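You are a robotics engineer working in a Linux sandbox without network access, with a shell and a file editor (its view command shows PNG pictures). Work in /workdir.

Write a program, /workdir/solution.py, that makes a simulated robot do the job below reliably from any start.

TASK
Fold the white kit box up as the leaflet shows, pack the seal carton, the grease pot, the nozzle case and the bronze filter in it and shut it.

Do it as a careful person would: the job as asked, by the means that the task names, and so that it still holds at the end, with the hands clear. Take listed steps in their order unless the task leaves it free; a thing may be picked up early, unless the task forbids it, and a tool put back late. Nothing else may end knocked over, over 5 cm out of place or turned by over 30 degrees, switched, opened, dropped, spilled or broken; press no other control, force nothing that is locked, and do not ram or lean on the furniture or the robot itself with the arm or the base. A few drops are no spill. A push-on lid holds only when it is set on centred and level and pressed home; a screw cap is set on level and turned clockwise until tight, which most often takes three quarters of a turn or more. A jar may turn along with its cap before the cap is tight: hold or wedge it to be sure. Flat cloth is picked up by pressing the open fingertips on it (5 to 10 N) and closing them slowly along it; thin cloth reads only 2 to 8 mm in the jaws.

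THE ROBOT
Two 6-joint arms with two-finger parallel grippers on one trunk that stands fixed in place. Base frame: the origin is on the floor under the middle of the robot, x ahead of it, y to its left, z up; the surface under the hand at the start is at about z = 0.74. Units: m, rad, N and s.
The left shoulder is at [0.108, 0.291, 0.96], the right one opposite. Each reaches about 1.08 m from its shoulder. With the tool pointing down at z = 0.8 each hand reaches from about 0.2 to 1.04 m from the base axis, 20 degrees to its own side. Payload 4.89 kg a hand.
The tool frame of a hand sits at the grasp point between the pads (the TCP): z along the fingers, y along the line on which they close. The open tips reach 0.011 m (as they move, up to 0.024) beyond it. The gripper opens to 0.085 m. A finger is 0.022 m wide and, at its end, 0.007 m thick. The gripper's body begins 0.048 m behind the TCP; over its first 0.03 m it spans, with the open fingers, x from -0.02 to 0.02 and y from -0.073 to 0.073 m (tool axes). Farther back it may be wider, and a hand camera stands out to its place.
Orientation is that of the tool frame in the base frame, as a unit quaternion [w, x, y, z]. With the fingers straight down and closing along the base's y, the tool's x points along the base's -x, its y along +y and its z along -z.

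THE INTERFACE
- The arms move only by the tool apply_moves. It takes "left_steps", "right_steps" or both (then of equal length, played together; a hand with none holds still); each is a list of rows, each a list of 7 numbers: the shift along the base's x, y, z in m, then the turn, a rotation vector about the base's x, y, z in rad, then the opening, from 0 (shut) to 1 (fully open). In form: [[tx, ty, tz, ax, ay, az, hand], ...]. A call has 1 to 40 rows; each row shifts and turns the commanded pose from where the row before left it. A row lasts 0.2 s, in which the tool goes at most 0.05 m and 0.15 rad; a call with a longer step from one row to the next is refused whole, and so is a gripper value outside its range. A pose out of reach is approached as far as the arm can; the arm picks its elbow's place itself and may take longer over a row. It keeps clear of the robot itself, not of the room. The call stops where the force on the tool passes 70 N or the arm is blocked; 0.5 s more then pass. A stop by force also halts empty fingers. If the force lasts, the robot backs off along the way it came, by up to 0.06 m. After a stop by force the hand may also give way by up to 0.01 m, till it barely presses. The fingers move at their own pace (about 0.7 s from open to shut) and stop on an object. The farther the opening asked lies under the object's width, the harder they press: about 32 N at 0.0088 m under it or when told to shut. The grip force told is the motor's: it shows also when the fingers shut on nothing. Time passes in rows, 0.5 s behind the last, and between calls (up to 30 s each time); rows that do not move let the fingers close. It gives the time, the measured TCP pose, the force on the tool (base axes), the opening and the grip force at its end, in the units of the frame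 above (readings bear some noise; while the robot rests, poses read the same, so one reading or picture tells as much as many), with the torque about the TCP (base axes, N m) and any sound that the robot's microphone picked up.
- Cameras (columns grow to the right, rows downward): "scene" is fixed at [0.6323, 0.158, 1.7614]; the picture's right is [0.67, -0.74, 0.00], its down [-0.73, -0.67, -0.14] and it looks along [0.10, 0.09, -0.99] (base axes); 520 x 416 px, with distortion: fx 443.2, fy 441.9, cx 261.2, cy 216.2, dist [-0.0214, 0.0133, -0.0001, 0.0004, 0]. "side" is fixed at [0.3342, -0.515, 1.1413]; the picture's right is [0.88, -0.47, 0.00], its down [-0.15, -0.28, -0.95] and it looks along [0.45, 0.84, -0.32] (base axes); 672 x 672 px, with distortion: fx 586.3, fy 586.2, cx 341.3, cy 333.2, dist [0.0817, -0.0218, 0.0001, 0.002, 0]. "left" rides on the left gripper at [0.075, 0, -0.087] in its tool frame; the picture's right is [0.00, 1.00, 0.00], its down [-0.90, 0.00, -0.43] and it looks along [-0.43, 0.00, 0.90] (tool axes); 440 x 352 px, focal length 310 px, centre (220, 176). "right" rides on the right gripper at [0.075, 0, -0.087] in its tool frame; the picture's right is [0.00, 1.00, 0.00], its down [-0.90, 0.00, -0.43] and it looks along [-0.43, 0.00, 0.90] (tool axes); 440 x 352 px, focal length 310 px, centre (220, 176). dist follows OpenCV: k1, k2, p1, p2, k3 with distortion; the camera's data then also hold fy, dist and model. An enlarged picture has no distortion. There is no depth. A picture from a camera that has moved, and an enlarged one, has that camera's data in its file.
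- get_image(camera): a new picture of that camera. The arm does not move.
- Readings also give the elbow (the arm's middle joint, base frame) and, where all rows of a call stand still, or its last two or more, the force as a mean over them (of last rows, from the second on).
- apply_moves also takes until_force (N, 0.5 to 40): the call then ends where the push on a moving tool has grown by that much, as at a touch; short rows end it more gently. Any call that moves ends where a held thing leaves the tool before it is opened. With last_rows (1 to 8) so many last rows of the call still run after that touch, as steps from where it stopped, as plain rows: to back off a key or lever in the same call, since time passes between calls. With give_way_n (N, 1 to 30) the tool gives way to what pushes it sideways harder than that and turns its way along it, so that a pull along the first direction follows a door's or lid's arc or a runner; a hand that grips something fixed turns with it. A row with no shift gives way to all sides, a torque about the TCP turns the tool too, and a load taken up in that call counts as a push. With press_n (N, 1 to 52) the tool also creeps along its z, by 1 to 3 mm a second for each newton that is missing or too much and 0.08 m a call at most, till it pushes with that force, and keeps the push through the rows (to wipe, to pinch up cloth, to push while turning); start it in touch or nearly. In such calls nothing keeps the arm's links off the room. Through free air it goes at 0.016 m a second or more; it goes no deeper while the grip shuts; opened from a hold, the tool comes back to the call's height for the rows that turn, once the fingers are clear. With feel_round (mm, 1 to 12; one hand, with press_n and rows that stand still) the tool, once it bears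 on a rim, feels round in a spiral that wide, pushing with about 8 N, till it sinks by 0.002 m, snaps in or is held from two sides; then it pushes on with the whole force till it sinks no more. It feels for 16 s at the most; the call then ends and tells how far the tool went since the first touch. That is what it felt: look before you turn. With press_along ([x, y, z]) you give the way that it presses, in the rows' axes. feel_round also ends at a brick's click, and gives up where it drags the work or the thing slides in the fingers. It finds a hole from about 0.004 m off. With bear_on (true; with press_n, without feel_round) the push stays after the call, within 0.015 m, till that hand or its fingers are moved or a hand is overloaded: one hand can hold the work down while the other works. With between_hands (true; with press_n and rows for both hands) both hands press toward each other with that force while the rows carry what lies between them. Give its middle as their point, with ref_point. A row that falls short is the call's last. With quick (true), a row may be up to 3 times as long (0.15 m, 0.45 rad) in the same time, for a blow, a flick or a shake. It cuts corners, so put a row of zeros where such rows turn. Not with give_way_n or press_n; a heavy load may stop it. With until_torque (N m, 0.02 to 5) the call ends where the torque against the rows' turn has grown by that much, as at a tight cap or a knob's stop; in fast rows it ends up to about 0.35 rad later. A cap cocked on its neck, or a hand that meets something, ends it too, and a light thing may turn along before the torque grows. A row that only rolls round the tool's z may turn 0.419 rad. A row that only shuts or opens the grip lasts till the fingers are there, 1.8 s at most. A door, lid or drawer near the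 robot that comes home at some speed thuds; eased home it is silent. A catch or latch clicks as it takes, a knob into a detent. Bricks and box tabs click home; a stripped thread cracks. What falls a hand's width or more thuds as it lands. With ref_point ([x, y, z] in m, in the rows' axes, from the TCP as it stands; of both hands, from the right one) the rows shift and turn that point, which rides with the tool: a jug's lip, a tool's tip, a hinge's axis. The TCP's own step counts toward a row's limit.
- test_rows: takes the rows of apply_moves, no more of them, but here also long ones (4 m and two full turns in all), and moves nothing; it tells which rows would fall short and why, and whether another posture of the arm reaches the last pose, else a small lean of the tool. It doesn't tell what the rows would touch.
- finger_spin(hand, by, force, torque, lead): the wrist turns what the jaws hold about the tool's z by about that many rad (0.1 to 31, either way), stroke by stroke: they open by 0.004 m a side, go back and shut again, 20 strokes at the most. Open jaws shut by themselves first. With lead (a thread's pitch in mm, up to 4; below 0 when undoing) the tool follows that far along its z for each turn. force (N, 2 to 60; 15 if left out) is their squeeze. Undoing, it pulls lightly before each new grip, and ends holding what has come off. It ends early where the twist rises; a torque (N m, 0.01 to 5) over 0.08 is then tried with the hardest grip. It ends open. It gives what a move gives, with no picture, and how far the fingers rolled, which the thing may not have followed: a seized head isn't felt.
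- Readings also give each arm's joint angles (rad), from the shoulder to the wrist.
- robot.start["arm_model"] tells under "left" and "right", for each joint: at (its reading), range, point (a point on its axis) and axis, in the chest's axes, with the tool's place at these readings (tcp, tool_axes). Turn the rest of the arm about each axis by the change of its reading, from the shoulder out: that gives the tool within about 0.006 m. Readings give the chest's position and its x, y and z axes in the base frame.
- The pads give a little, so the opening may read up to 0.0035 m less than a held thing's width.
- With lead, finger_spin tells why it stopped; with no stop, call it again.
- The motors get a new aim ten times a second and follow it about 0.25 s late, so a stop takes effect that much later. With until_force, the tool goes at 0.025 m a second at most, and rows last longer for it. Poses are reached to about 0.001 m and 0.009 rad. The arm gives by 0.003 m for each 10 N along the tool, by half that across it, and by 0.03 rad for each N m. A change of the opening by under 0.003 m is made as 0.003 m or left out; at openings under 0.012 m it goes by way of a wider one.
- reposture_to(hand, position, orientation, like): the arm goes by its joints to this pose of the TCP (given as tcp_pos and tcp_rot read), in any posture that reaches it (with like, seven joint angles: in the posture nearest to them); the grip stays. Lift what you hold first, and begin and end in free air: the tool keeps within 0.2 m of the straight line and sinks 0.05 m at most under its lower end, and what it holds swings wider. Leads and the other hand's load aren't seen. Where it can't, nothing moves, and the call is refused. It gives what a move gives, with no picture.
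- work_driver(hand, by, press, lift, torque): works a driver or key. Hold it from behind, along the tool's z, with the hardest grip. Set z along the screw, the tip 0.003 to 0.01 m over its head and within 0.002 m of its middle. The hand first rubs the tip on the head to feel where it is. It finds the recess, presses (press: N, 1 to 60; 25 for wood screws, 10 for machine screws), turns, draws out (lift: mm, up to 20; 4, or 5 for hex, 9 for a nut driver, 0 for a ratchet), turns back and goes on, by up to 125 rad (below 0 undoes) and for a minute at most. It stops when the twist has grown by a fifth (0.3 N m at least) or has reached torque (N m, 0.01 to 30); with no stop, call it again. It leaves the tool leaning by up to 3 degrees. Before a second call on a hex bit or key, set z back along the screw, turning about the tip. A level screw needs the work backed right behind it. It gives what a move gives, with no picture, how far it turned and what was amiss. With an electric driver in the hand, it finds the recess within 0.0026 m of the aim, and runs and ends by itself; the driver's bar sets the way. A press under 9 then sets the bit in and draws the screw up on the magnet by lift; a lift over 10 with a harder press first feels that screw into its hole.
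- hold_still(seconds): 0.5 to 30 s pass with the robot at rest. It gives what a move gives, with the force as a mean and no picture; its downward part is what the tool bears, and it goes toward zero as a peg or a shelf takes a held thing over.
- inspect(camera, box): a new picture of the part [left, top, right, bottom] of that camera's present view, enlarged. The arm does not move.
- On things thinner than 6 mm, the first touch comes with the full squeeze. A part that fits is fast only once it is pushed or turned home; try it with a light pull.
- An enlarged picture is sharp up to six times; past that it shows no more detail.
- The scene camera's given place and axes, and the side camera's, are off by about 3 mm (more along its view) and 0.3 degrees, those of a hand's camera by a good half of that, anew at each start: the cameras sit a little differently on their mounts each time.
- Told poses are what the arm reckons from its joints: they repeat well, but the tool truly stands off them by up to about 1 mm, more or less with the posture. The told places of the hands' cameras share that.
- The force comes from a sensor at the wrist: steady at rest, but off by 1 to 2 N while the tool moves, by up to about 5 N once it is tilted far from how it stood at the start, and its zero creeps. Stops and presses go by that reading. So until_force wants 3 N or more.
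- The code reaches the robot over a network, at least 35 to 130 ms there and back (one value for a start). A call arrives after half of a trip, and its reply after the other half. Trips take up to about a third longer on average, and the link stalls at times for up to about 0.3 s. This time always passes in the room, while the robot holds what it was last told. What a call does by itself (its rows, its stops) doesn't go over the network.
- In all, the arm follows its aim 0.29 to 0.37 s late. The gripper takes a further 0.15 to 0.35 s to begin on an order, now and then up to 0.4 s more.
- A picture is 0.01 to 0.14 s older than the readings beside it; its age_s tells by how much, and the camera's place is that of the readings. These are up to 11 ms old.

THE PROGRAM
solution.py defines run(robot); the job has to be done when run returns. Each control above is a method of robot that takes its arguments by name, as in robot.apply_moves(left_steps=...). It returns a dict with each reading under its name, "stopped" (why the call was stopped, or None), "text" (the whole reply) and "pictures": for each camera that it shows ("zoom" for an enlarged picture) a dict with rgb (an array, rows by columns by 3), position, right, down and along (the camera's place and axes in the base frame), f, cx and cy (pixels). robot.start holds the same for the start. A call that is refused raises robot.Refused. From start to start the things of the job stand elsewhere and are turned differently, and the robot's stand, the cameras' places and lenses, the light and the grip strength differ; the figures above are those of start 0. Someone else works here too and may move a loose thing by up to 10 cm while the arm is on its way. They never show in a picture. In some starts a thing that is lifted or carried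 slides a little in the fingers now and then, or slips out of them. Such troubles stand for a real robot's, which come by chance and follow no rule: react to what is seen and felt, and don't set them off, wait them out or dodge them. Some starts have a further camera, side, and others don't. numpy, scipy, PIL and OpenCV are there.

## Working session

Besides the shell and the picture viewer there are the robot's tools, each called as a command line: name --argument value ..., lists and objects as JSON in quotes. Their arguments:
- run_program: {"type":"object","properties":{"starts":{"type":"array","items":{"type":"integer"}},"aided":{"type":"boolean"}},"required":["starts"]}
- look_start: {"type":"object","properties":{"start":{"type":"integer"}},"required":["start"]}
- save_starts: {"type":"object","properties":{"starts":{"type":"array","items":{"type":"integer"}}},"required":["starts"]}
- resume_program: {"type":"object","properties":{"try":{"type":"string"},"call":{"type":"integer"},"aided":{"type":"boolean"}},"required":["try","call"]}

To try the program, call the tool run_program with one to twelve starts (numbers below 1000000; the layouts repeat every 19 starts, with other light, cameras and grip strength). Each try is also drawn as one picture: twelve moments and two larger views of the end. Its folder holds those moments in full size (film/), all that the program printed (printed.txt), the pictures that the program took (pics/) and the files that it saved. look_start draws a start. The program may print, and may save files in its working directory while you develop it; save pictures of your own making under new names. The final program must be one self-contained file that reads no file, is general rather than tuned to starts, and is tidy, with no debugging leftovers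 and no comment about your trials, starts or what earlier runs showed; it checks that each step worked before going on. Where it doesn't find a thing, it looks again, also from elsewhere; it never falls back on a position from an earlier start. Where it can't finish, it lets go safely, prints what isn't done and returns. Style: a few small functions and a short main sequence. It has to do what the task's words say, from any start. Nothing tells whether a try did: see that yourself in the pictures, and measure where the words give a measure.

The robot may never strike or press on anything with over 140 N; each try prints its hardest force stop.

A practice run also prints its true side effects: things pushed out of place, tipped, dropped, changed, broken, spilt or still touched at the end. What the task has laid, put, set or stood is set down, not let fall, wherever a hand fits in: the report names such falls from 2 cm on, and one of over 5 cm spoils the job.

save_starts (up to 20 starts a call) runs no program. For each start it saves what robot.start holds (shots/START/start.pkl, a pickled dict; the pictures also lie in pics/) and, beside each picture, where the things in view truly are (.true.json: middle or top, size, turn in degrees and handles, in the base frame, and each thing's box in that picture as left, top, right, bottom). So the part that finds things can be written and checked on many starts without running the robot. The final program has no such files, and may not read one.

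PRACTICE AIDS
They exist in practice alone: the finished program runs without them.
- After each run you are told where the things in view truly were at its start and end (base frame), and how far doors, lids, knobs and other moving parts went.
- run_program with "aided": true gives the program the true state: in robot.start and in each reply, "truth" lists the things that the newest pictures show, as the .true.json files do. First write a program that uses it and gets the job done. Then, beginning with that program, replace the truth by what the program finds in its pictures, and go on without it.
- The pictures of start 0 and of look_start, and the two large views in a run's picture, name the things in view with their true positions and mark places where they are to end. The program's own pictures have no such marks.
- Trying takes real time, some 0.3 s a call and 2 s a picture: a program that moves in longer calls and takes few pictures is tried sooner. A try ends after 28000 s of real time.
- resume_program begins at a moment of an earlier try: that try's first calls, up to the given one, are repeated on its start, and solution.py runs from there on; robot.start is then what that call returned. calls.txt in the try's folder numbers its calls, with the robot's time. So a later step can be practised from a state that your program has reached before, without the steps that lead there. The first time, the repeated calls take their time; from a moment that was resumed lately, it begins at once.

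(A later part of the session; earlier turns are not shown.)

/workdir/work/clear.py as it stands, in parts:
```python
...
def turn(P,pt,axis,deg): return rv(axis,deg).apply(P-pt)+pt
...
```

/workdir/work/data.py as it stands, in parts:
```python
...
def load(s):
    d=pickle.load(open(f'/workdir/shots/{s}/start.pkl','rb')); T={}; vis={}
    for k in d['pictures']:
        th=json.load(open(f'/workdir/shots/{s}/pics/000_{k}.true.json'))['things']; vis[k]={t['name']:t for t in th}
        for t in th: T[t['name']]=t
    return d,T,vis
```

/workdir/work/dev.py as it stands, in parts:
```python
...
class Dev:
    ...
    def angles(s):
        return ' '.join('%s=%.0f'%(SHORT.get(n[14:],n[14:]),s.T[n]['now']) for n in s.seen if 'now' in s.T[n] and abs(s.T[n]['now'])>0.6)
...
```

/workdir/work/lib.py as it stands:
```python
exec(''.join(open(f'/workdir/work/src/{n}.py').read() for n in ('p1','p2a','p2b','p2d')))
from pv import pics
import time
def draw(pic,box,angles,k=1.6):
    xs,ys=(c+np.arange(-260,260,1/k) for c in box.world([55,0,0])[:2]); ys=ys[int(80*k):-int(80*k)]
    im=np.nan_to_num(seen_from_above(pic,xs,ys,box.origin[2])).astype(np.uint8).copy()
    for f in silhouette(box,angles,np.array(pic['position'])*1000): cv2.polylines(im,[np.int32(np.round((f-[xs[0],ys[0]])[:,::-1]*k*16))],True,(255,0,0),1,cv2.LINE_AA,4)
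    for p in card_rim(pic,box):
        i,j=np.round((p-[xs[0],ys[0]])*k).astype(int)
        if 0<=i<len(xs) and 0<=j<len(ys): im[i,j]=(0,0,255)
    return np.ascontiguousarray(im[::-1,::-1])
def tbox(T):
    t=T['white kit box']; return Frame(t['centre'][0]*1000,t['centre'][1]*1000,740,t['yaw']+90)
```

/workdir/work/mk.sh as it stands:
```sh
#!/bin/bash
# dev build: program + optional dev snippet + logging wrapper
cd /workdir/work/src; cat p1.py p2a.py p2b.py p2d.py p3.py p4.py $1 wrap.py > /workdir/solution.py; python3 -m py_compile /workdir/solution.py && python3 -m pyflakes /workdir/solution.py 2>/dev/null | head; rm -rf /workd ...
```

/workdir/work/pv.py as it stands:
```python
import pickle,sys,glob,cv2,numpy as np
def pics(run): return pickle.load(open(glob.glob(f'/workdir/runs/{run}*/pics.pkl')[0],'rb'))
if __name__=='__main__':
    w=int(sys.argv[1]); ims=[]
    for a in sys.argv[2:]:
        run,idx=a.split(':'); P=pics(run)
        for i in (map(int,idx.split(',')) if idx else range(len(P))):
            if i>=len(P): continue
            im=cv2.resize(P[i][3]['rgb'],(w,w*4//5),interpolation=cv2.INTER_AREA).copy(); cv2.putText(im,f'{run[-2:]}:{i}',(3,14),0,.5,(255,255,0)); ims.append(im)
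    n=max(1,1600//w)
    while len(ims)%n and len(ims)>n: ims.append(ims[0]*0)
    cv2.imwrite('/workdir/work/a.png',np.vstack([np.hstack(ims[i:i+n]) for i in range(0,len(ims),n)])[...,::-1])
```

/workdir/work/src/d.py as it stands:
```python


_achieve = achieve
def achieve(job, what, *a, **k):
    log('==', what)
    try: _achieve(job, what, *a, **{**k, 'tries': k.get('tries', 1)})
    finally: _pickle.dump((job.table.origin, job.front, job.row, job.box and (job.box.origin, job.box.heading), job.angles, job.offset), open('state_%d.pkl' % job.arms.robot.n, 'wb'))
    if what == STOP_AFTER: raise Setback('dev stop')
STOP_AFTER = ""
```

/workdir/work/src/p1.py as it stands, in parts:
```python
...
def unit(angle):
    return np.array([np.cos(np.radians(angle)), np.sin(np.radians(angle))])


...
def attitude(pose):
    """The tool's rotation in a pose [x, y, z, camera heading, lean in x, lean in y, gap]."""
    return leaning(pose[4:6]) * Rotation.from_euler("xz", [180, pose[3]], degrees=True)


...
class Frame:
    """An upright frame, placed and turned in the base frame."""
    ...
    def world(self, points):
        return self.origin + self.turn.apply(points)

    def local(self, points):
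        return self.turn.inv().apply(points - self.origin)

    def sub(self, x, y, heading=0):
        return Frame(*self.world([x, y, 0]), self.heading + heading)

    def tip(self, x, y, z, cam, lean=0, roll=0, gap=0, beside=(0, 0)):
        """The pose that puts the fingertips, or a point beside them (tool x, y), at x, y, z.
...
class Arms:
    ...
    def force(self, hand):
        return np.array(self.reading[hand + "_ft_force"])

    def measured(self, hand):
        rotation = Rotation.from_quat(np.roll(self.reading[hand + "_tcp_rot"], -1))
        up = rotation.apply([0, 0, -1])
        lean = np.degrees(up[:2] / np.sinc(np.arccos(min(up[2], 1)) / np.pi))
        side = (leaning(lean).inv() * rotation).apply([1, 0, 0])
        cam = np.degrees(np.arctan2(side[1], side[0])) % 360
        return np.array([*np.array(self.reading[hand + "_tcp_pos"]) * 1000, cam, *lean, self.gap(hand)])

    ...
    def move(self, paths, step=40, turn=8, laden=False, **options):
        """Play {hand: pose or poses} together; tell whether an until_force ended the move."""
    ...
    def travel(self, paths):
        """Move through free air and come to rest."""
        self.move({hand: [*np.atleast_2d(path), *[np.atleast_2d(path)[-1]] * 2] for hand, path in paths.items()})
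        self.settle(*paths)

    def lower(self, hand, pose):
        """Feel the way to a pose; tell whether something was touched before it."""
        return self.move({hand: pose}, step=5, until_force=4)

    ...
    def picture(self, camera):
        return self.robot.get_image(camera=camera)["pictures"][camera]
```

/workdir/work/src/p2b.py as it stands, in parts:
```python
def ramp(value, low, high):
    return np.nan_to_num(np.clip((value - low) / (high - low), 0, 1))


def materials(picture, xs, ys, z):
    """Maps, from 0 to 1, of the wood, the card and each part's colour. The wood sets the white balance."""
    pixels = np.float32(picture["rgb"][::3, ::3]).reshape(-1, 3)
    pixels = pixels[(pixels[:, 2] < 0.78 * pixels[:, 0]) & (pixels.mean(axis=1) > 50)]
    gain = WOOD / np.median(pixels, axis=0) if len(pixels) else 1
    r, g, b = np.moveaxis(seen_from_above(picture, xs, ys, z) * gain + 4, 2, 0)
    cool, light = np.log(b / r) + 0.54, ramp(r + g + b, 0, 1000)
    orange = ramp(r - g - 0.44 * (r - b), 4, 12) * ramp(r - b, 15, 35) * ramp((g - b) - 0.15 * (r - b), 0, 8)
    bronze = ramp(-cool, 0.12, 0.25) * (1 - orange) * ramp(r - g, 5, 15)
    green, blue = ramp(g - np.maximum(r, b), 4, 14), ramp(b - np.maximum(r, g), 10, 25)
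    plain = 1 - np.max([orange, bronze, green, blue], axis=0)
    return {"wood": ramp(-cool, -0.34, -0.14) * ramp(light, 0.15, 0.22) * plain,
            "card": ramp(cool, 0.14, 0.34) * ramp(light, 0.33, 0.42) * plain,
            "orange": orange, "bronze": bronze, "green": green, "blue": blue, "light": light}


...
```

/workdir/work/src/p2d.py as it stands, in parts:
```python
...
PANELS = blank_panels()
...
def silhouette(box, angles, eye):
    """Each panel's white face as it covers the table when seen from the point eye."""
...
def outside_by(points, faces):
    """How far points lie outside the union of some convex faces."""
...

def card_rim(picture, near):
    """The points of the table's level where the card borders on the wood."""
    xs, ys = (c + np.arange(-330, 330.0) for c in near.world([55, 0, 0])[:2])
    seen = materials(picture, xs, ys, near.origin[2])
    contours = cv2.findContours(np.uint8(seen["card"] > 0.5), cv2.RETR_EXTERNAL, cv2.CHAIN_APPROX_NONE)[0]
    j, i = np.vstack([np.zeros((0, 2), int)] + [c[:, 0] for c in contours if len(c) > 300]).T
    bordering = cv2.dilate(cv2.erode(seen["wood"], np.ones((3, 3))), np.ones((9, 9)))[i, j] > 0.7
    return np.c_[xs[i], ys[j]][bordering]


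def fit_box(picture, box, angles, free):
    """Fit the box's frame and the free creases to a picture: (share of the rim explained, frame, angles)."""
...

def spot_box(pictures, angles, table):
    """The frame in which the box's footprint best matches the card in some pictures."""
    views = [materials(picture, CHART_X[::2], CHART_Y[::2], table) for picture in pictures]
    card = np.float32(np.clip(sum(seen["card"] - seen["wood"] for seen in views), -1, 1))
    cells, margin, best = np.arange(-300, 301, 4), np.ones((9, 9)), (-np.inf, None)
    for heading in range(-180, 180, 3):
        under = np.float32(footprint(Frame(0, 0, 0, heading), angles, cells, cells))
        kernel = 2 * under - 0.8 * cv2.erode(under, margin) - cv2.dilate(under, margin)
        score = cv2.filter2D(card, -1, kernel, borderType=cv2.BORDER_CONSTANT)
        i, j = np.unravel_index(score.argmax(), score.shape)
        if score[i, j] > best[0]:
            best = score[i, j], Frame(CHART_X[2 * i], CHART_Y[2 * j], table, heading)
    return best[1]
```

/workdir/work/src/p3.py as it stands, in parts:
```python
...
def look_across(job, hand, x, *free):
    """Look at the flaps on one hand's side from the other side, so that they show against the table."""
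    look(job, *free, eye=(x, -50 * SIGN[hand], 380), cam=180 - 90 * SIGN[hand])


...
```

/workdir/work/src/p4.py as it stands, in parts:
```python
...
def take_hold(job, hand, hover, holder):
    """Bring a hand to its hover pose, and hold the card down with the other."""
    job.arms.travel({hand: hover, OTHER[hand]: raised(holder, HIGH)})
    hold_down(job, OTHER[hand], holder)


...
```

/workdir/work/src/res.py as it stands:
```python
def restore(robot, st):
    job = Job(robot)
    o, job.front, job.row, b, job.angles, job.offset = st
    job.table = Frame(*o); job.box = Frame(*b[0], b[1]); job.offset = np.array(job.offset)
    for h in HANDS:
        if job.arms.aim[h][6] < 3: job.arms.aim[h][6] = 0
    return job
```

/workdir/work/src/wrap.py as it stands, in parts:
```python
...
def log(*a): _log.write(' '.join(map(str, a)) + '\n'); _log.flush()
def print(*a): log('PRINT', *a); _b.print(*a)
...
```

```bash
cd /workdir; work/lg 053_start26 "== fold the right ears" 200 | grep "fit\|PRINT"; work/lg 053_start32 "== slide" 200 | grep -v "touch<hold\|lower<touch\|travel<take\|touch<slide\|travel<slide\|travel<lift"; grep "PIC.*left" runs/053_start22/log.txt | tail -10 | cut -c1-80;  grep "PIC.*left" runs/053_start26/log.txt | tail -3 | cut -c1-80
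```

```text
   fit 0.73 (532.2 169.7 -0.21) {'right side': 88.8, 'right front ear': 0.0, 'right back ear': 0.0}
   fit 0.78 (534.3 169.8 -0.09) {'right side': 27.0, 'right front ear': 0.0, 'right back ear': 42.4}
PRINT Not done: fold the right ears in, and all that follows it.
== slide the blank into place
   fit 0.96 (835.7 144.7 160.93) {}
65 153s slide_blank<achieve<achieve L(109 -36 6.3)F(2 2 12)g0 R(0 120 6.9)F(-4 -1 6)g0 | LFE=1 box=(771,54,121,t0)
   fit 0.36 (710.9 53.1 95.49) {}
   fit 0.98 (769.6 52.1 121.03) {}
83 188s slide_blank<achieve<achieve L(114 21 6.0)F(-1 4 12)g0 R(-63 89 7.2)F(-3 -5 7)g0 | LFE=0 box=(734,60,87,t0)
   fit 0.32 (664.9 66.1 56.09) {}
   fit 1.00 (733.1 58.3 87.13) {}
101 223s slide_blank<achieve<achieve L(98 77 5.5)F(-4 1 8)g0 R(-59 -29 7.1)F(3 -6 9)g0 | box=(662,77,32,t0)
   fit 0.40 (652.0 101.5 17.55) {}
   fit 0.98 (660.8 75.2 31.36) {}
119 256s slide_blank<achieve<achieve L(35 107 6.1)F(-1 -5 10)g0 R(-12 -76 6.9)F(2 -6 8)g0 | LBE=1 RBE=1 box=(638,152,9,t0)
   fit 0.94 (637.1 151.1 8.89) {}
128 274s slide_blank<achieve<achieve L(8 97 6.3)F(-3 -4 11)g0 R(16 -93 7.0)F(5 -5 8)g0 | box=(636,165,4,t0)
   fit 0.97 (634.0 163.6 3.32) {}
137 292s slide_blank<achieve<achieve L(1 93 6.2)F(-2 -5 12)g0 R(27 -95 7.0)F(6 -5 8)g0 | box=(634,169,1,t0)
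   fit 0.98 (633.0 167.8 0.83) {}
   fit 0.97 (634.9 168.5 0.86) {}
   fit 0.98 (632.7 168.1 0.84) {}
== fold the right side up
   fit 0.94 (633.1 168.0 0.88) {'right side': 48.3}
150 328s hold_down<take_hold<fold_side L(-0 41 5.2)F(-3 -1 31)g44 | 
151 330s push<peel<fold_side R(-2 -145 31.4)F(1 -0 1)g0 | 
152 332s lower<peel<fold_side R(-2 -144 0.6)F(0 -1 4)g0 |  STOP:touch
153 333s push<peel<fold_side R(-0 -136 0.4)F(2 -2 2)g0 | 
154 334s push<peel<fold_side R(-0 -135 0.4)F(1 -10 4)g0 | 
155 335s push<peel<fold_side R(0 -133 0.6)F(2 -16 4)g0 | 
156 336s push<peel<fold_side R(-1 -134 0.5)F(2 -18 4)g0 | box=(635,171,1,t0)
157 340s push<peel<fold_side R(-1 -117 33.7)F(1 -13 10)g0 | RS=52
158 341s push<fold_side<achieve R(-2 -147 33.8)F(2 1 1)g0 | RS=22
159 344s push<fold_side<achieve R(-2 -154 11.9)F(2 -0 1)g0 | 
160 348s push<fold_side<achieve R(-1 -73 21.9)F(-2 -9 15)g0 | RBE=-14 RS=142 RFE=-14 box=(635,172,1,t0)
161 358s wait<fold_side<achieve | RBE=-28 RS=146 RFE=-28
162 361s push<fold_side<achieve R(-2 -131 30.6)F(2 -0 1)g0 | RBE=-13 RS=87 RFE=-13
   fit 0.85 (634.3 170.4 1.27) {'right side': 88.9}
== fold the left side up
   fit 0.86 (634.4 169.3 1.40) {'left side': 45.0}
172 386s hold_down<take_hold<fold_side R(1 -46 6.0)F(-2 -4 30)g44 | 
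173 387s push<peel<fold_side L(-2 139 30.6)F(0 -1 0)g0 | 
174 390s lower<peel<fold_side L(-2 140 -0.1)F(-1 -1 2)g0 |  STOP:touch
175 391s push<peel<fold_side L(-2 134 -0.3)F(-2 8 2)g0 | 
176 392s push<peel<fold_side L(-3 133 -0.2)F(-1 15 2)g0 | box=(636,172,1,t0)
177 396s push<peel<fold_side L(-2 111 32.7)F(-1 -1 -0)g0 | LS=1
PRINT Trouble (fold the left side up): the flap slipped off the fingers.
178 397s lower<let_go<achieve R(0 -46 6.3)F(1 -4 5)g41 |  STOP:touch
179 400s grip<let_go<achieve R(2 -47 10.1)F(2 -2 -0)g61 | box=(635,172,1,t0)
   fit 0.95 (634.6 170.0 0.97) {'left side': 45.4}
PRINT Not done: fold the left side up, and all that follows it.
183 409s travel<_run_module_as_main L(-182 191 219.7)F(0 -0 -0)g0 R(-192 -388 220.2)F(2 -0 0)g0 | 
145 0s view<look<look_across PIC34 left | 
147 0s view<look<look_across PIC35 left | 
160 0s view<look<look_across PIC36 left | 
162 0s view<look<look_across PIC37 left | 
175 0s view<look<look_across PIC38 left | 
177 0s view<look<front_locked PIC39 left | 
205 0s view<look<front_locked PIC40 left | 
209 0s view<chart<look PIC42 left | 
211 0s view<chart<look PIC43 left | 
214 0s view<look<front_locked PIC45 left | 
131 0s view<look<look_across PIC27 left | 
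133 0s view<look<look_across PIC28 left | 
149 0s view<look<look_across PIC29 left | 
```

```bash
cd /workdir/work; cat > t1.py <<'E'
exec(open('lib.py').read())
ims=[]
for r,i,A,free in (('053_start22',35,{'right side':90,'left side':90},['right side','right front ear','right back ear']),('053_start26',28,{'right side':90,'left side':90},['right side','right front ear','right back ear']),('053_start26',29,{'right side':90,'left side':90,'right front ear':86,'right back ear':86},['right side','right front ear','right back ear'])):
    P=pics(r); b=tbox(P[i][4])
    q,f,a=fit_box(P[i][3],b,A,free); print(q,f.origin,f.heading,a, P[i][3]['position'])
    ims.append(draw(P[i][3],f,a,1.5)[180:])
cv2.imwrite('a.png',np.hstack(ims)[...,::-1])
E
python3 t1.py
```

```text
0.7673098751418842 [495.32540928 168.69604918 740.        ] 0.6821257335180243 {'right side': np.float64(89.49557741355459), 'left side': 90, 'right front ear': np.float64(0.0), 'right back ear': np.float64(0.0)} [0.4064 0.2174 1.121 ]
0.7677053824362606 [532.80639295 170.019898   740.        ] -0.5244639013644773 {'right side': np.float64(88.09024931206802), 'left side': 90, 'right front ear': np.float64(0.0), 'right back ear': np.float64(0.0)} [0.444  0.2214 1.1202]
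0.8161120840630472 [536.07625531 169.4314849  740.        ] -0.4512491834061489 {'right side': np.float64(7.49199086694425), 'left side': 90, 'right front ear': np.float64(60.74322374308301), 'right back ear': np.float64(56.27958109703346)} [0.4432 0.2203 1.1187]
```

View /workdir/work/a.png

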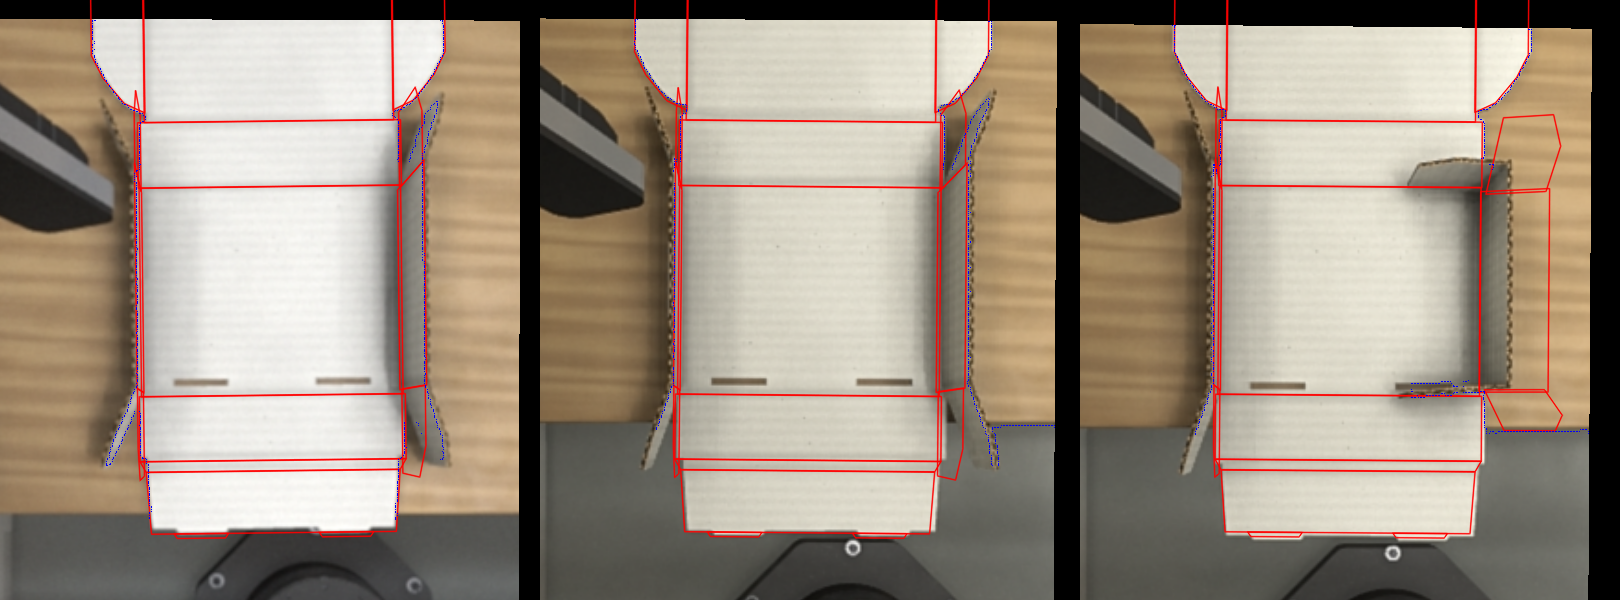

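```bash
cd /workdir/work; ls ../runs/053_start32/*.pkl; cat > st.py <<'E'
import pickle,sys,numpy as np,glob
o,f,r,b,a,off=pickle.load(open(glob.glob(f'/workdir/runs/{sys.argv[1]}*/state_{sys.argv[2]}.pkl')[0],'rb'))[:6]
L=lambda v:[round(float(x),2) for x in v]
print('ST =',(L(o),float(f),float(r),(L(b[0]),round(float(b[1]),2)),{k:round(float(v),1) for k,v in a.items()},L(off)))
E
python3 st.py 053_start32 167; sed -n 165,172p ../runs/053_start32/calls.txt | cut -c1-120; grep -n "def peel" -A32 prim.py | head -60
```

```text
../runs/053_start32/pics.pkl
../runs/053_start32/state_140.pkl
../runs/053_start32/state_166.pkl
../runs/053_start32/state_182.pkl
../runs/053_start32/state_57.pkl
165 369.6 s apply_moves
166 369.7 s get_image
167 376.0 s apply_moves
168 376.1 s get_image
169 380.0 s apply_moves
170 381.1 s apply_moves
171 383.9 s apply_moves
172 386.3 s apply_moves
23:    def peel(s,bite=16,to=50,slow=False):
24-        d=s.d;h=s.h
25-        d.go(**{h:[s.P(s.L+6,110),s.P(s.L+6,6)]},quiet=True)
26-        s.F0=d.B.inv().apply(d.r[h+'_ft_force'])
27-        d.go(**{h:d.shift(h,0,0,-15)},until_force=4,step=0.005,quiet=True)
28-        z0=s.st()[1]
29-        r=s.L-3; z0-=0.3
30-        for i in range(4):
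31-            s.rep([(r,z0)],0.003,'bite')
32-            F=s.st()[2]
33-            if F>bite-2: break
34-            r-=min(5,(bite-F)/2.6)
35-        L=s.st()[0]; b=L-r
36-        for lo,hi in ((4,to),) if not slow else [(a,a) for a in range(5,to+1,5)]:
37-            s.rep([(L*np.cos(a)-b,z0+L*np.sin(a)) for a in np.radians(np.arange(lo,hi+1,4))],0.004,'arc')
38-        assert s.st()[2]>2.5,'slipped'
39-    def pol(s,a,r):
40-        a=np.radians(a); return (r*np.cos(a)+1.5*np.sin(a),1.5+r*np.sin(a)-1.5*np.cos(a))
41-    def face(s,face,cam=180):
42-        d=s.d; s.R=d.ori(s.out,0); s.t=(-11,0)
43-        if face=='back':
44-            s.R=d.ori(cam,0); s.t=(0,-6.5*np.sign(d.B.inv().apply(s.R.apply([0,1,0]))[:2]@unit(s.out)))
45-def wait(d,t,tag='wait'):
46-    d.r=d.robot.hold_still(seconds=t); d.note(d.r); d.log(tag,[])
47-def away(d,h,sg):
48-    up(d,h,130); d.go(**{h:d.tip(0,sg*200,150,d.ori(180),0)},quiet=True)
49-def side(d,sg,secs=10):
50-    h,k=('left','right') if sg>0 else ('right','left')
51-    d.go(**{h:d.tip(0,sg*170,130,d.ori(180),0),k:d.tip(0,-sg*43,130,d.ori(-sg*90,17),.5)},quiet=True)
52-    hold(d,k,0,-sg*43,-sg*90,lean=17,o=.5)
53-    f=Flap(d,h,(0,sg*86.5),sg*90,43.8); f.peel(18,to=52)
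54-    f.rep([(52,34)]); f.face('side'); f.rep([(54,34),(54,12)],0.04)
55-    f.rep([(28,14)]+[f.pol(a,33) for a in (60,75,90,105,120,135,145,158)],tag='over')Traceback (most recent call last):
  File "/workdir/work/st.py", line 2, in <module>
    o,f,r,b,a,off=pickle.load(open(glob.glob(f'/workdir/runs/{sys.argv[1]}*/state_{sys.argv[2]}.pkl')[0],'rb'))[:6]
                                   ~~~~~~~~~~~~~~~~~~~~~~~~~~~~~~~~~~~~~~~~~~~~~~~~~~~~~~~~~~~~~~~~~~^^^
IndexError: list index out of range
```

```bash
cd /workdir/work; (cat src/res.py; python3 st.py 053_start32 166; cat <<'E'
def dev(robot):
    job = restore(robot, ST); arms = job.arms; hand='left'; s=1
    look_across(job, hand, 40)
    flap = job.box.sub(0, 86.5, 90)
    take_hold(job, hand, flap.tip(60, 0, 90, 90 * s), job.box.tip(0, -43 * s, 5, -90 * s, 17, gap=42))
    for bite, roll, dz in ((18,0,0),(14,0,0),(22,0,0),(26,0,0),(14,-4,0),(18,-4,0),(11,-4,0),(14,-8,0),(11,-8,0),(18,0,0),(14,0,0)):
        P = lambda o,u: flap.tip(o, 0, u, 90, roll=roll, beside=(0,6.5))
        log('## bite',bite,'roll',roll, flap.local(P(0,0)[:3]).round(1))
        arms.travel({hand:P(50,20)}); zero=arms.force(hand)
        pr=lambda: flap.turn.inv().apply(arms.force(hand)-zero)[0]
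        arms.lower(hand,P(50,-10))
        def at():
            p=arms.measured(hand); return flap.local(p[:3]+attitude(p).apply([0,6.5,24.2]))
        level=at()[2]-0.3; out=40.5
        for _ in range(6):
            arms.move({hand:P(out,level)},step=3)
            if pr()>bite-1: break
            out-=min(5,(bite-pr())/2.5)
        edge=at()[0]; p0=pr()
        arms.move({hand:[P(*(edge*unit(a)+[out-edge,level])) for a in (4,8,12)]},step=4)
        log('## edge %.1f level %.1f out %.1f p0 %.1f p1 %.1f'%(edge,level,out,p0,pr()))
        arms.move({hand:[P(52,12),P(52,25),P(30,25),P(30,2),P(30,25)]},step=10)
E
) > src/d.py; ./mk.sh d.py; python3 - <<'E'
exec(open('/workdir/work/lib.py').read())
f=Frame(0,0,0,90); print(f.local(f.tip(0,0,0,90,beside=(0,6.5))[:3]))
E
```

```text
[-6.50000000e+00 -6.47269513e-16  2.42000000e+01]
```

```bash
cd /workdir/work; sed -i 's/beside=(0,6.5)/beside=(0,-6.5)/; s/\[0,6.5,24.2\]/[0,-6.5,24.2]/' src/d.py; ./mk.sh d.py
```

```text
(no output)
```

resume_program --try "053_start32" --call 166 --aided true

```text
start 32: the program ran to its end; ended at 537 s after 103 calls; force stops 0; side effects: kit box is still touched; picture: runs/054_start32/film.png
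truly, at the start (base frame, m): white kit box middle [0.837, 0.146, 0.742], turned 71.0 degrees; seal carton middle [0.692, 0.394, 0.749], turned 32.0 degrees; white kit box inside top [0.835, 0.147, 0.743], turned 71.0 degrees; grease pot middle [0.901, 0.353, 0.75], turned 134.0 degrees; nozzle case middle [0.683, -0.038, 0.749], turned 120.0 degrees; bronze filter middle [0.792, -0.012, 0.751], turned 145.0 degrees; blue flush bottle middle [0.603, -0.124, 0.782], turned 22.0 degrees; green primer bottle middle [0.603, -0.182, 0.777], turned 22.0 degrees; yellow oil bottle middle [0.603, -0.24, 0.779], turned 22.0 degrees; purple threadlocker bottle middle [0.603, -0.298, 0.775], turned 22.0 degrees; white kit box left lid wing middle [0.636, 0.112, 0.741], turned to 0.0 degrees (shut 90.0, open 0.0); white kit box left back ear middle [0.717, 0.074, 0.742], turned to 0.0 degrees (shut 90.0, open 0.0); black caddy middle [0.785, -0.24, 0.753], turned 0.0 degrees; white kit box lid flap middle [0.594, 0.23, 0.741], turned to 0.0 degrees (shut 90.0, open 0.0); red sealant bottle middle [0.603, -0.356, 0.775], turned 22.0 degrees; white kit box left side middle [0.802, 0.044, 0.742], turned to -0.0 degrees (shut 90.0, open 0.0)
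truly, at the end (base frame, m): white kit box middle [0.639, 0.17, 0.741], turned -89.0 degrees; seal carton middle [0.692, 0.394, 0.749], turned 32.0 degrees; white kit box inside top [0.641, 0.17, 0.743], turned -89.0 degrees; grease pot middle [0.596, 0.405, 0.75], turned 179.0 degrees; nozzle case middle [0.869, 0.406, 0.749], turned 90.0 degrees; bronze filter middle [0.786, 0.407, 0.751], turned -170.0 degrees; white kit box right side middle [0.641, 0.082, 0.763], turned to 86.9 degrees (shut 90.0, open 0.0); white kit box left side middle [0.637, 0.278, 0.742], turned to 0.0 degrees (shut 90.0, open 0.0); white kit box right back ear middle [0.73, 0.079, 0.762], turned to -12.9 degrees (shut 90.0, open 0.0); white kit box right front ear middle [0.549, 0.074, 0.763], turned to -12.9 degrees (shut 90.0, open 0.0); white kit box left front ear middle [0.544, 0.276, 0.742], turned to 0.2 degrees (shut 90.0, open 0.0); white kit box front wall middle [0.548, 0.168, 0.742], turned to 0.1 degrees (shut 90.0, open 0.0); white kit box left back ear middle [0.727, 0.28, 0.742], turned to 1.1 degrees (shut 90.0, open 0.0); white kit box back wall middle [0.73, 0.172, 0.741], turned to 0.2 degrees (shut 90.0, open 0.0); white kit box wall top middle [0.523, 0.167, 0.742], turned to 0.1 degrees (shut 90.0, open 0.0); white kit box inner wall middle [0.499, 0.167, 0.742], turned to -0.0 degrees (shut 90.0, open 0.0)
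truly, parts that move: white kit box left lid wing turns from 90 (shut) to 0 (open) degrees: 0 at the start, 0 to 0.9 on the way, 0.9 at the end; white kit box left back ear turns from 90 (shut) to 0 (open) degrees: 0 at the start, 0 to 1.4 on the way, 1.1 at the end; white kit box lid flap turns from 90 (shut) to 0 (open) degrees: 0 at the start, 0 to 0.1 on the way, 0.1 at the end; white kit box left side turns from 90 (shut) to 0 (open) degrees: -0 at the start, -0.1 to 11 on the way, 0 at the end; white kit box right lid wing turns from 90 (shut) to 0 (open) degrees: 0 at the start, 0 to 0.4 on the way, 0.4 at the end; white kit box lid turns from 90 (shut) to 0 (open) degrees: 0 at the start, 0 to 0.3 on the way, -0 at the end; white kit box right back ear turns from 90 (shut) to 0 (open) degrees: 0 at the start, -27.9 to 0.7 on the way, -12.9 at the end; white kit box back wall turns from 90 (shut) to 0 (open) degrees: -0 at the start, -0.1 to 0.2 on the way, 0.2 at the end
```

```bash
cd /workdir; grep -B1 "## edge\|## bite" runs/054_start32/log.txt | grep -v "^--" | cut -c1-150 | grep -v "(3[0-9] \|PIC" | awk '/## bite/{printf "%s | ", $0; next} /## edge/{print prev " | " $0} {prev=$4" "$5" "$6" "$7" "$8" "$9" "$10" "$11}'
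```

```text
## bite 18 roll 0 [ 6.5 -0.  24.2] | L(0 132 8.1)F(3 15 -1)g0 | LS=11  | ## edge 41.5 level -0.5 out 35.3 p0 17.7 p1 15.5
## bite 14 roll 0 [ 6.5 -0.  24.2] | L(-1 133 7.5)F(0 12 -1)g0 | LS=11  | ## edge 41.5 level -0.6 out 36.5 p0 13.0 p1 13.0
## bite 22 roll 0 [ 6.5 -0.  24.2] | L(-2 132 7.8)F(2 20 0)g0 | LS=11  | ## edge 39.0 level -0.5 out 31.9 p0 21.1 p1 21.1
## bite 26 roll 0 [ 6.5 -0.  24.2] | L(-2 132 7.3)F(1 26 1)g0 | LS=10  | ## edge 37.0 level -0.4 out 27.7 p0 25.3 p1 26.6
## bite 14 roll -4 [ 8.2 -0.  23.7] | L(-4 110 3.3)F(0 -1 -0)g0 |   | ## edge 21.6 level 0.2 out 16.8 p0 4.7 p1 0.7
## bite 18 roll -4 [ 8.2 -0.  23.7] | L(-3 105 3.3)F(0 -1 1)g0 |   | ## edge 17.1 level 0.1 out 10.5 p0 5.0 p1 0.1
## bite 11 roll -4 [ 8.2 -0.  23.7] | L(-3 117 5.5)F(0 -1 1)g0 |   | ## edge 27.6 level 0.2 out 24.0 p0 5.0 p1 0.7
## bite 14 roll -8 [ 9.8 -0.  23.1] | L(-4 109 4.4)F(1 -1 -1)g0 |   | ## edge 21.9 level 1.1 out 16.6 p0 5.2 p1 0.3
## bite 11 roll -8 [ 9.8 -0.  23.1] | L(-3 118 5.9)F(0 -1 -0)g0 |   | ## edge 28.8 level 0.7 out 24.8 p0 4.9 p1 0.9
## bite 18 roll 0 [ 6.5 -0.  24.2] | L(-4 133 6.8)F(0 15 -1)g0 | LS=10  | ## edge 40.6 level -0.6 out 34.1 p0 18.2 p1 16.7
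## bite 14 roll 0 [ 6.5 -0.  24.2] | L(-5 133 6.9)F(0 13 -1)g0 | LS=10  | ## edge 40.5 level -0.5 out 35.6 p0 13.7 p1 14.2
```

```bash
cd /workdir/work; sed -i 's/for bite, roll, dz in .*/for bite, roll, dz in ((16,0,.3),(16,0,.6),(16,0,1),(16,0,1.5),(16,3,0),(16,3,.6),(16,3,1),(16,3,1.5),(16,6,0),(16,6,1),(16,6,1.5),(10,3,0),(10,6,0),(10,0,0),(16,0,-.6),(16,3,-.6)):/; s/level=at()\[2\]-0.3;/level=at()[2]-0.3+dz;/; s/roll, flap.local.*/roll, "dz",dz)/' src/d.py; sed -i 's/P(30,25),P(30,2),P(30,25)/P(30,25),P(30,3),P(30,25)/' src/d.py; ./mk.sh d.py; grep -A7 "## bite 18 roll 0" ../runs/054_start32/log.txt | head -8 | cut -c1-120
```

```text
## bite 18 roll 0 [ 6.5 -0.  24.2]
7 388s travel<dev<_run_module_as_main L(-1 142 21.0)F(-0 -1 1)g0 | 
8 390s lower<dev<_run_module_as_main L(-1 141 -0.1)F(-2 -1 2)g0 |  STOP:touch
9 391s dev<_run_module_as_main L(1 134 -0.4)F(-2 7 2)g0 | 
10 392s dev<_run_module_as_main L(1 133 -0.1)F(0 15 1)g0 | 
11 393s dev<_run_module_as_main L(-0 134 -0.2)F(2 17 1)g0 | box=(636,171,1,t0)
12 394s dev<_run_module_as_main L(0 132 8.1)F(3 15 -1)g0 | LS=11
## edge 41.5 level -0.5 out 35.3 p0 17.7 p1 15.5
```

resume_program --try "053_start32" --call 166 --aided true

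```text
start 32: the program ran to its end; ended at 597 s after 138 calls; force stops 0; side effects: kit box is still touched; picture: runs/055_start32/film.png
truly, at the start (base frame, m): white kit box middle [0.837, 0.146, 0.742], turned 71.0 degrees; seal carton middle [0.692, 0.394, 0.749], turned 32.0 degrees; white kit box inside top [0.835, 0.147, 0.743], turned 71.0 degrees; grease pot middle [0.901, 0.353, 0.75], turned 134.0 degrees; nozzle case middle [0.683, -0.038, 0.749], turned 120.0 degrees; bronze filter middle [0.792, -0.012, 0.751], turned 145.0 degrees; blue flush bottle middle [0.603, -0.124, 0.782], turned 22.0 degrees; green primer bottle middle [0.603, -0.182, 0.777], turned 22.0 degrees; yellow oil bottle middle [0.603, -0.24, 0.779], turned 22.0 degrees; purple threadlocker bottle middle [0.603, -0.298, 0.775], turned 22.0 degrees; white kit box left lid wing middle [0.636, 0.112, 0.741], turned to 0.0 degrees (shut 90.0, open 0.0); white kit box left back ear middle [0.717, 0.074, 0.742], turned to 0.0 degrees (shut 90.0, open 0.0); black caddy middle [0.785, -0.24, 0.753], turned 0.0 degrees; white kit box lid flap middle [0.594, 0.23, 0.741], turned to 0.0 degrees (shut 90.0, open 0.0); red sealant bottle middle [0.603, -0.356, 0.775], turned 22.0 degrees; white kit box left side middle [0.802, 0.044, 0.742], turned to -0.0 degrees (shut 90.0, open 0.0)
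truly, at the end (base frame, m): white kit box middle [0.639, 0.171, 0.741], turned -89.0 degrees; seal carton middle [0.692, 0.394, 0.749], turned 32.0 degrees; white kit box inside top [0.64, 0.171, 0.743], turned -89.0 degrees; grease pot middle [0.596, 0.405, 0.75], turned 179.0 degrees; nozzle case middle [0.869, 0.406, 0.749], turned 90.0 degrees; bronze filter middle [0.786, 0.407, 0.751], turned -170.0 degrees; white kit box right side middle [0.64, 0.083, 0.763], turned to 86.8 degrees (shut 90.0, open 0.0); white kit box left side middle [0.637, 0.279, 0.742], turned to 0.0 degrees (shut 90.0, open 0.0); white kit box right back ear middle [0.73, 0.079, 0.762], turned to -12.9 degrees (shut 90.0, open 0.0); white kit box right front ear middle [0.548, 0.075, 0.763], turned to -12.9 degrees (shut 90.0, open 0.0); white kit box left front ear middle [0.544, 0.277, 0.742], turned to 0.2 degrees (shut 90.0, open 0.0); white kit box front wall middle [0.548, 0.169, 0.742], turned to 0.1 degrees (shut 90.0, open 0.0); white kit box left back ear middle [0.727, 0.28, 0.742], turned to 1.0 degrees (shut 90.0, open 0.0); white kit box back wall middle [0.729, 0.172, 0.741], turned to 0.2 degrees (shut 90.0, open 0.0); white kit box wall top middle [0.523, 0.168, 0.742], turned to 0.1 degrees (shut 90.0, open 0.0); white kit box inner wall middle [0.499, 0.168, 0.742], turned to -0.0 degrees (shut 90.0, open 0.0)
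truly, parts that move: white kit box left lid wing turns from 90 (shut) to 0 (open) degrees: 0 at the start, 0 to 0 on the way, 0 at the end; white kit box left back ear turns from 90 (shut) to 0 (open) degrees: 0 at the start, 0 to 1.3 on the way, 1 at the end; white kit box lid flap turns from 90 (shut) to 0 (open) degrees: 0 at the start, 0 to 0 on the way, 0 at the end; white kit box left side turns from 90 (shut) to 0 (open) degrees: -0 at the start, -0.1 to 11.2 on the way, 0 at the end; white kit box back wall turns from 90 (shut) to 0 (open) degrees: 0 at the start, 0 to 0.2 on the way, 0.2 at the end; white kit box right side turns from 90 (shut) to 0 (open) degrees: 87 at the start, 86.8 to 87 on the way, 86.8 at the end; white kit box left front ear turns from 90 (shut) to 0 (open) degrees: 0.2 at the start, 0.2 to 0.2 on the way, 0.2 at the end; white kit box right back ear turns from 90 (shut) to 0 (open) degrees: -13.1 at the start, -13.1 to -12.9 on the way, -12.9 at the end
```

```bash
cd /workdir; grep -B1 "## edge\|## bite" runs/055_start32/log.txt | grep -v "^--" | cut -c1-150 | grep -v "(3[0-9] \|PIC" | awk '/## bite/{printf "%s | ", $0; next} /## edge/{print prev " | " $0} {prev=$4" "$5" "$6" "$7" "$8" "$9" "$10" "$11}'
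```

```text
## bite 16 roll 0 dz 0.3 | L(-1 133 8.0)F(0 15 -1)g0 | LS=11  | ## edge 41.4 level -0.3 out 36.0 p0 16.4 p1 15.5
## bite 16 roll 0 dz 0.6 | L(-1 133 8.4)F(0 13 -1)g0 | LS=11  | ## edge 41.5 level -0.1 out 35.7 p0 16.0 p1 14.4
## bite 16 roll 0 dz 1 | L(-0 103 4.3)F(-0 -1 -1)g0 |   | ## edge 16.9 level 0.3 out 10.8 p0 2.3 p1 -0.8
## bite 16 roll 0 dz 1.5 | L(-0 102 4.2)F(0 -1 -0)g0 |   | ## edge 15.4 level 1.0 out 10.5 p0 2.2 p1 0.8
## bite 16 roll 3 dz 0 | L(-2 132 7.9)F(-1 15 0)g0 | LS=11  | ## edge 41.3 level -0.6 out 35.9 p0 16.9 p1 16.0
## bite 16 roll 3 dz 0.6 | L(-2 134 8.1)F(-0 13 -1)g0 | LS=11 box=(637,170,1,t0) | ## edge 41.4 level -0.1 out 35.2 p0 15.4 p1 14.6
## bite 16 roll 3 dz 1 | L(-2 103 3.5)F(-0 -0 -0)g0 |   | ## edge 16.0 level 0.2 out 10.5 p0 2.3 p1 0.2
## bite 16 roll 3 dz 1.5 | L(-1 102 4.4)F(0 -0 -1)g0 |   | ## edge 15.8 level 0.8 out 10.5 p0 2.2 p1 0.4
## bite 16 roll 6 dz 0 | L(-2 133 7.1)F(0 14 -1)g0 | LS=9  | ## edge 41.4 level -0.6 out 36.3 p0 15.1 p1 15.7
## bite 16 roll 6 dz 1 | L(-3 103 4.5)F(0 0 -1)g0 |   | ## edge 17.6 level 0.1 out 11.8 p0 5.0 p1 1.1
## bite 16 roll 6 dz 1.5 | L(-2 103 4.6)F(-0 -1 -1)g0 |   | ## edge 17.1 level 0.6 out 10.5 p0 3.0 p1 0.0
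## bite 10 roll 3 dz 0 | L(-3 133 7.6)F(1 10 -2)g0 | LS=10  | ## edge 42.6 level -0.7 out 38.7 p0 9.9 p1 11.6
## bite 10 roll 6 dz 0 | L(-3 134 7.1)F(2 8 -2)g0 | LS=10  | ## edge 42.4 level -0.9 out 39.5 p0 9.9 p1 8.2
## bite 10 roll 0 dz 0 | L(-4 133 7.0)F(1 11 -1)g0 | LS=10  | ## edge 42.3 level -0.6 out 38.5 p0 9.7 p1 11.6
## bite 16 roll 0 dz -0.6 | L(-3 132 6.9)F(0 15 -0)g0 | LS=10  | ## edge 41.1 level -1.3 out 36.0 p0 16.6 p1 15.8
## bite 16 roll 3 dz -0.6 | L(-4 133 7.0)F(-1 15 -0)g0 | LS=9 box=(639,170,1,t0) | ## edge 41.2 level -1.4 out 35.0 p0 15.0 p1 16.1
```

```bash
cd /workdir/work/src; python3 - <<'E'
def sub(f,a,b):
    s=open(f).read(); assert s.count(a)==1,(f,a,s.count(a)); open(f,'w').write(s.replace(a,b))
s=open('p2d.py').read()
i=s.index('def card_rim'); j=s.index('def spot_box')
s=s[:i]+'''def covered(faces, xs, ys):
    """Which of the cells xs by ys lie in some convex faces."""
    cells = np.zeros((len(xs), len(ys)), np.uint8)
    for face in faces:
        cv2.fillConvexPoly(cells, np.int32((face - [xs[0], ys[0]])[:, ::-1] / (xs[1] - xs[0]) * 16), 1, shift=4)
    return cells


def footprint(box, angles, xs, ys, names=PANELS):
    faces = dict(zip(PANELS, silhouette(box, angles, box.world([0, 0, 1e5]))))
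    return covered([faces[name] for name in names], xs, ys)


class Sight:
    """What a picture shows of the table round the box."""

    def __init__(self, picture, near, front):
        self.eye, (x, y, z) = np.array(picture["position"]) * 1000, near.world([55, 0, 0])
        self.xs, self.ys = np.arange(max(x - 300, front + 7), x + 300), np.arange(y - 300, y + 300)
        seen = materials(picture, self.xs, self.ys, z)
        self.votes = seen["white"] - seen["wood"]
        contours = cv2.findContours(np.uint8(seen["card"] > 0.5), cv2.RETR_EXTERNAL, cv2.CHAIN_APPROX_NONE)[0]
        j, i = np.vstack([np.zeros((0, 2), int)] + [c[:, 0] for c in contours if len(c) > 300]).T
        bordering = cv2.dilate(cv2.erode(seen["wood"], np.ones((3, 3))), np.ones((9, 9)))[i, j] > 0.7
        self.rim = np.c_[self.xs[i], self.ys[j]][bordering & (i > 0)]

    def crease(self, box, angles, name):
        """The angle of a crease at which the box's outline best parts the card from the wood."""
        def merit(angle):
            cells = covered(silhouette(box, {**angles, name: angle}, self.eye), self.xs, self.ys)
            return self.votes[cells > 0].sum() - 0.6 * abs(angle - angles.get(name, 0))

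        rough = max(range(-30 if "ear" in name else 0, 111, 5), key=merit)
        return max(range(rough - 4, rough + 5), key=merit)

    def fit(self, box, angles):
        """Fit the outline to the card's rim: the share of the rim it explains, the frame, the picture's scale."""
        rim = self.rim[abs(outside_by(self.rim, silhouette(box, angles, self.eye))) < 20]
        if len(rim) < 150:
            return 0, box, 1

        def misfit(v):  # v: shift, turn, blur of the rim, scale error in %
            faces = silhouette(box.sub(*v[:3]), angles, self.eye)
            return outside_by(rim + (rim - self.eye[:2]) * v[4] / 100, faces) - v[3]

        v = np.array([0, 0, 0, 0.5, 0])
        for scale in (5, 2, 0.7):
            v = least_squares(lambda u: np.r_[misfit(u), 0.1 * (u - v), [u[3] - 0.5, u[4] / 4] * 20], v,
                              loss="cauchy", f_scale=scale, xtol=1e-3).x
        return np.mean(abs(misfit(v)) < 2.5), box.sub(*v[:3]), 1 + v[4] / 100


'''+s[j:]
open('p2d.py','w').write(s)
sub('p2b.py','''            "card": ramp(cool, 0.14, 0.34) * ramp(light, 0.33, 0.42) * plain,''','''            "white": white * ramp(light, 0.15, 0.22), "card": white * ramp(light, 0.33, 0.42),''')
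sub('p2b.py','''    return {"wood"''','''    white = ramp(cool, 0.14, 0.34) * plain
    return {"wood"''')
sub('p2b.py','of the wood, the card and each part\'s colour. The wood sets the white balance."""','''of wood, white card (in shade too, or well lit) and each part's colour.

    The wood sets the white balance.
    """''')
E
cd ..; cat > t1.py <<'E'
exec(open('lib.py').read())
import re,glob
N={'white kit box '+k:k for k in PANELS}; N.update({'white kit box lid flap':'tuck','white kit box left lid wing':'left wing','white kit box right lid wing':'right wing'})
for r,front in (('053_start22',344),('053_start26',444),('053_start32',544)):
    P=pics(r); A={}; b=None
    for i,(n,who,k,pic,T) in enumerate(P):
        A.update({N[x]:t['now'] for x,t in T.items() if x in N and 'now' in t})
        if 'white kit box' in T: b=tbox(T)
        if who!='view<look<look_across' and 'front_locked' not in who: continue
        hand='right' if pic['position'][1]*1000>b.origin[1] else 'left'
        free=[hand+' side',hand+' front ear',hand+' back ear'] if 'across' in who else ['front wall']
        if pic['position'][0]*1000>b.origin[0]: free=free[:1]
        t0=time.time(); out=''
        S=Sight(pic,b,front); q,f,sc=S.fit(b,A); S=Sight({**pic,'f':pic['f']/sc},f,front)
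        for prior in (0,88):
            a={**A,**{k:(prior if k==free[-1] or (len(free)==3 and k!=free[0]) else A.get(k,0)) for k in free}}
            for k in free: a[k]=S.crease(f,a,k)
            out+=' | %s'%[a[k] for k in free]
        print(r[-2:],i,hand,'true',[round(A.get(k,0)) for k in free],out,'q%.2f'%q,(f.origin-b.origin)[:2].round(1),'%.2f sc%.3f %.1fs'%(f.heading-b.heading,sc,time.time()-t0))
E
python3 t1.py
```

```text
22 31 right true [0]  | [2] | [2] q0.98 [ 1.1 -1. ] -0.16 sc1.015 0.6s
22 32 right true [88]  | [89] | [89] q0.88 [ 0.8 -0.3] -0.06 sc1.013 0.7s
22 33 left true [0]  | [1] | [1] q1.00 [-1.3  0.1] -0.07 sc1.016 0.5s
22 34 left true [90]  | [91] | [91] q0.84 [-2.9 -1. ] -0.32 sc1.001 0.7s
22 35 right true [88, -19, -19]  | [89, -20, -19] | [89, -20, -19] q0.99 [-1.5 -0. ] -0.41 sc1.009 0.7s
22 36 right true [88, -19, -19]  | [89, -21, 81] | [89, -21, 83] q0.99 [ 0.1 -0.3] -0.47 sc1.016 0.8s
22 37 left true [90, -24, 1]  | [90, -27, -25] | [90, -27, -25] q0.86 [-1.5 -0. ] -0.37 sc1.016 0.7s
22 38 left true [90, -24, 1]  | [90, -27, 86] | [90, -27, 88] q0.94 [-2.6 -0.2] -0.40 sc1.015 0.6s
22 39 left true [0]  | [-2] | [-2] q1.00 [-3.  -0.1] -0.46 sc1.008 0.5s
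22 40 left true [42]  | [41] | [41] q0.77 [0.4 1.7] -0.28 sc1.016 0.8s
22 44 left true [42]  | [42] | [42] q0.97 [-0.3  5.7] 0.35 sc1.002 0.5s
22 45 left true [42]  | [42] | [42] q1.00 [-0.6  0.2] 0.11 sc1.018 0.4s
26 24 right true [0]  | [1] | [1] q0.98 [ 1.  -0.2] -0.11 sc0.994 0.5s
26 25 right true [89]  | [89] | [89] q0.91 [0.8 0.4] 0.18 sc0.991 0.8s
26 26 left true [0]  | [0] | [0] q1.00 [-1.2  2. ] 0.07 sc0.991 0.5s
26 27 left true [89]  | [89] | [89] q0.90 [-1.5  1.2] -0.34 sc0.984 0.5s
26 28 right true [89, -22, -22]  | [89, -25, -22] | [90, -25, -22] q1.00 [-0.7  0.1] -0.28 sc0.988 0.8s
26 29 right true [89, -22, -22]  | [91, 63, 88] | [90, 78, 89] q0.88 [0.4 0. ] -0.29 sc0.992 0.9s
32 42 right true [0]  | [45] | [45] q0.99 [ 0.7 -0.7] -0.18 sc1.012 0.4s
32 43 right true [87]  | [87] | [87] q0.94 [ 0.8 -0.8] 0.11 sc1.010 0.6s
32 44 left true [0]  | [1] | [1] q1.00 [-0.9 -1.8] 0.19 sc1.013 0.4s
32 45 left true [0]  | [1] | [1] q1.00 [-0.7 -1.3] -0.23 sc1.013 0.4s
```

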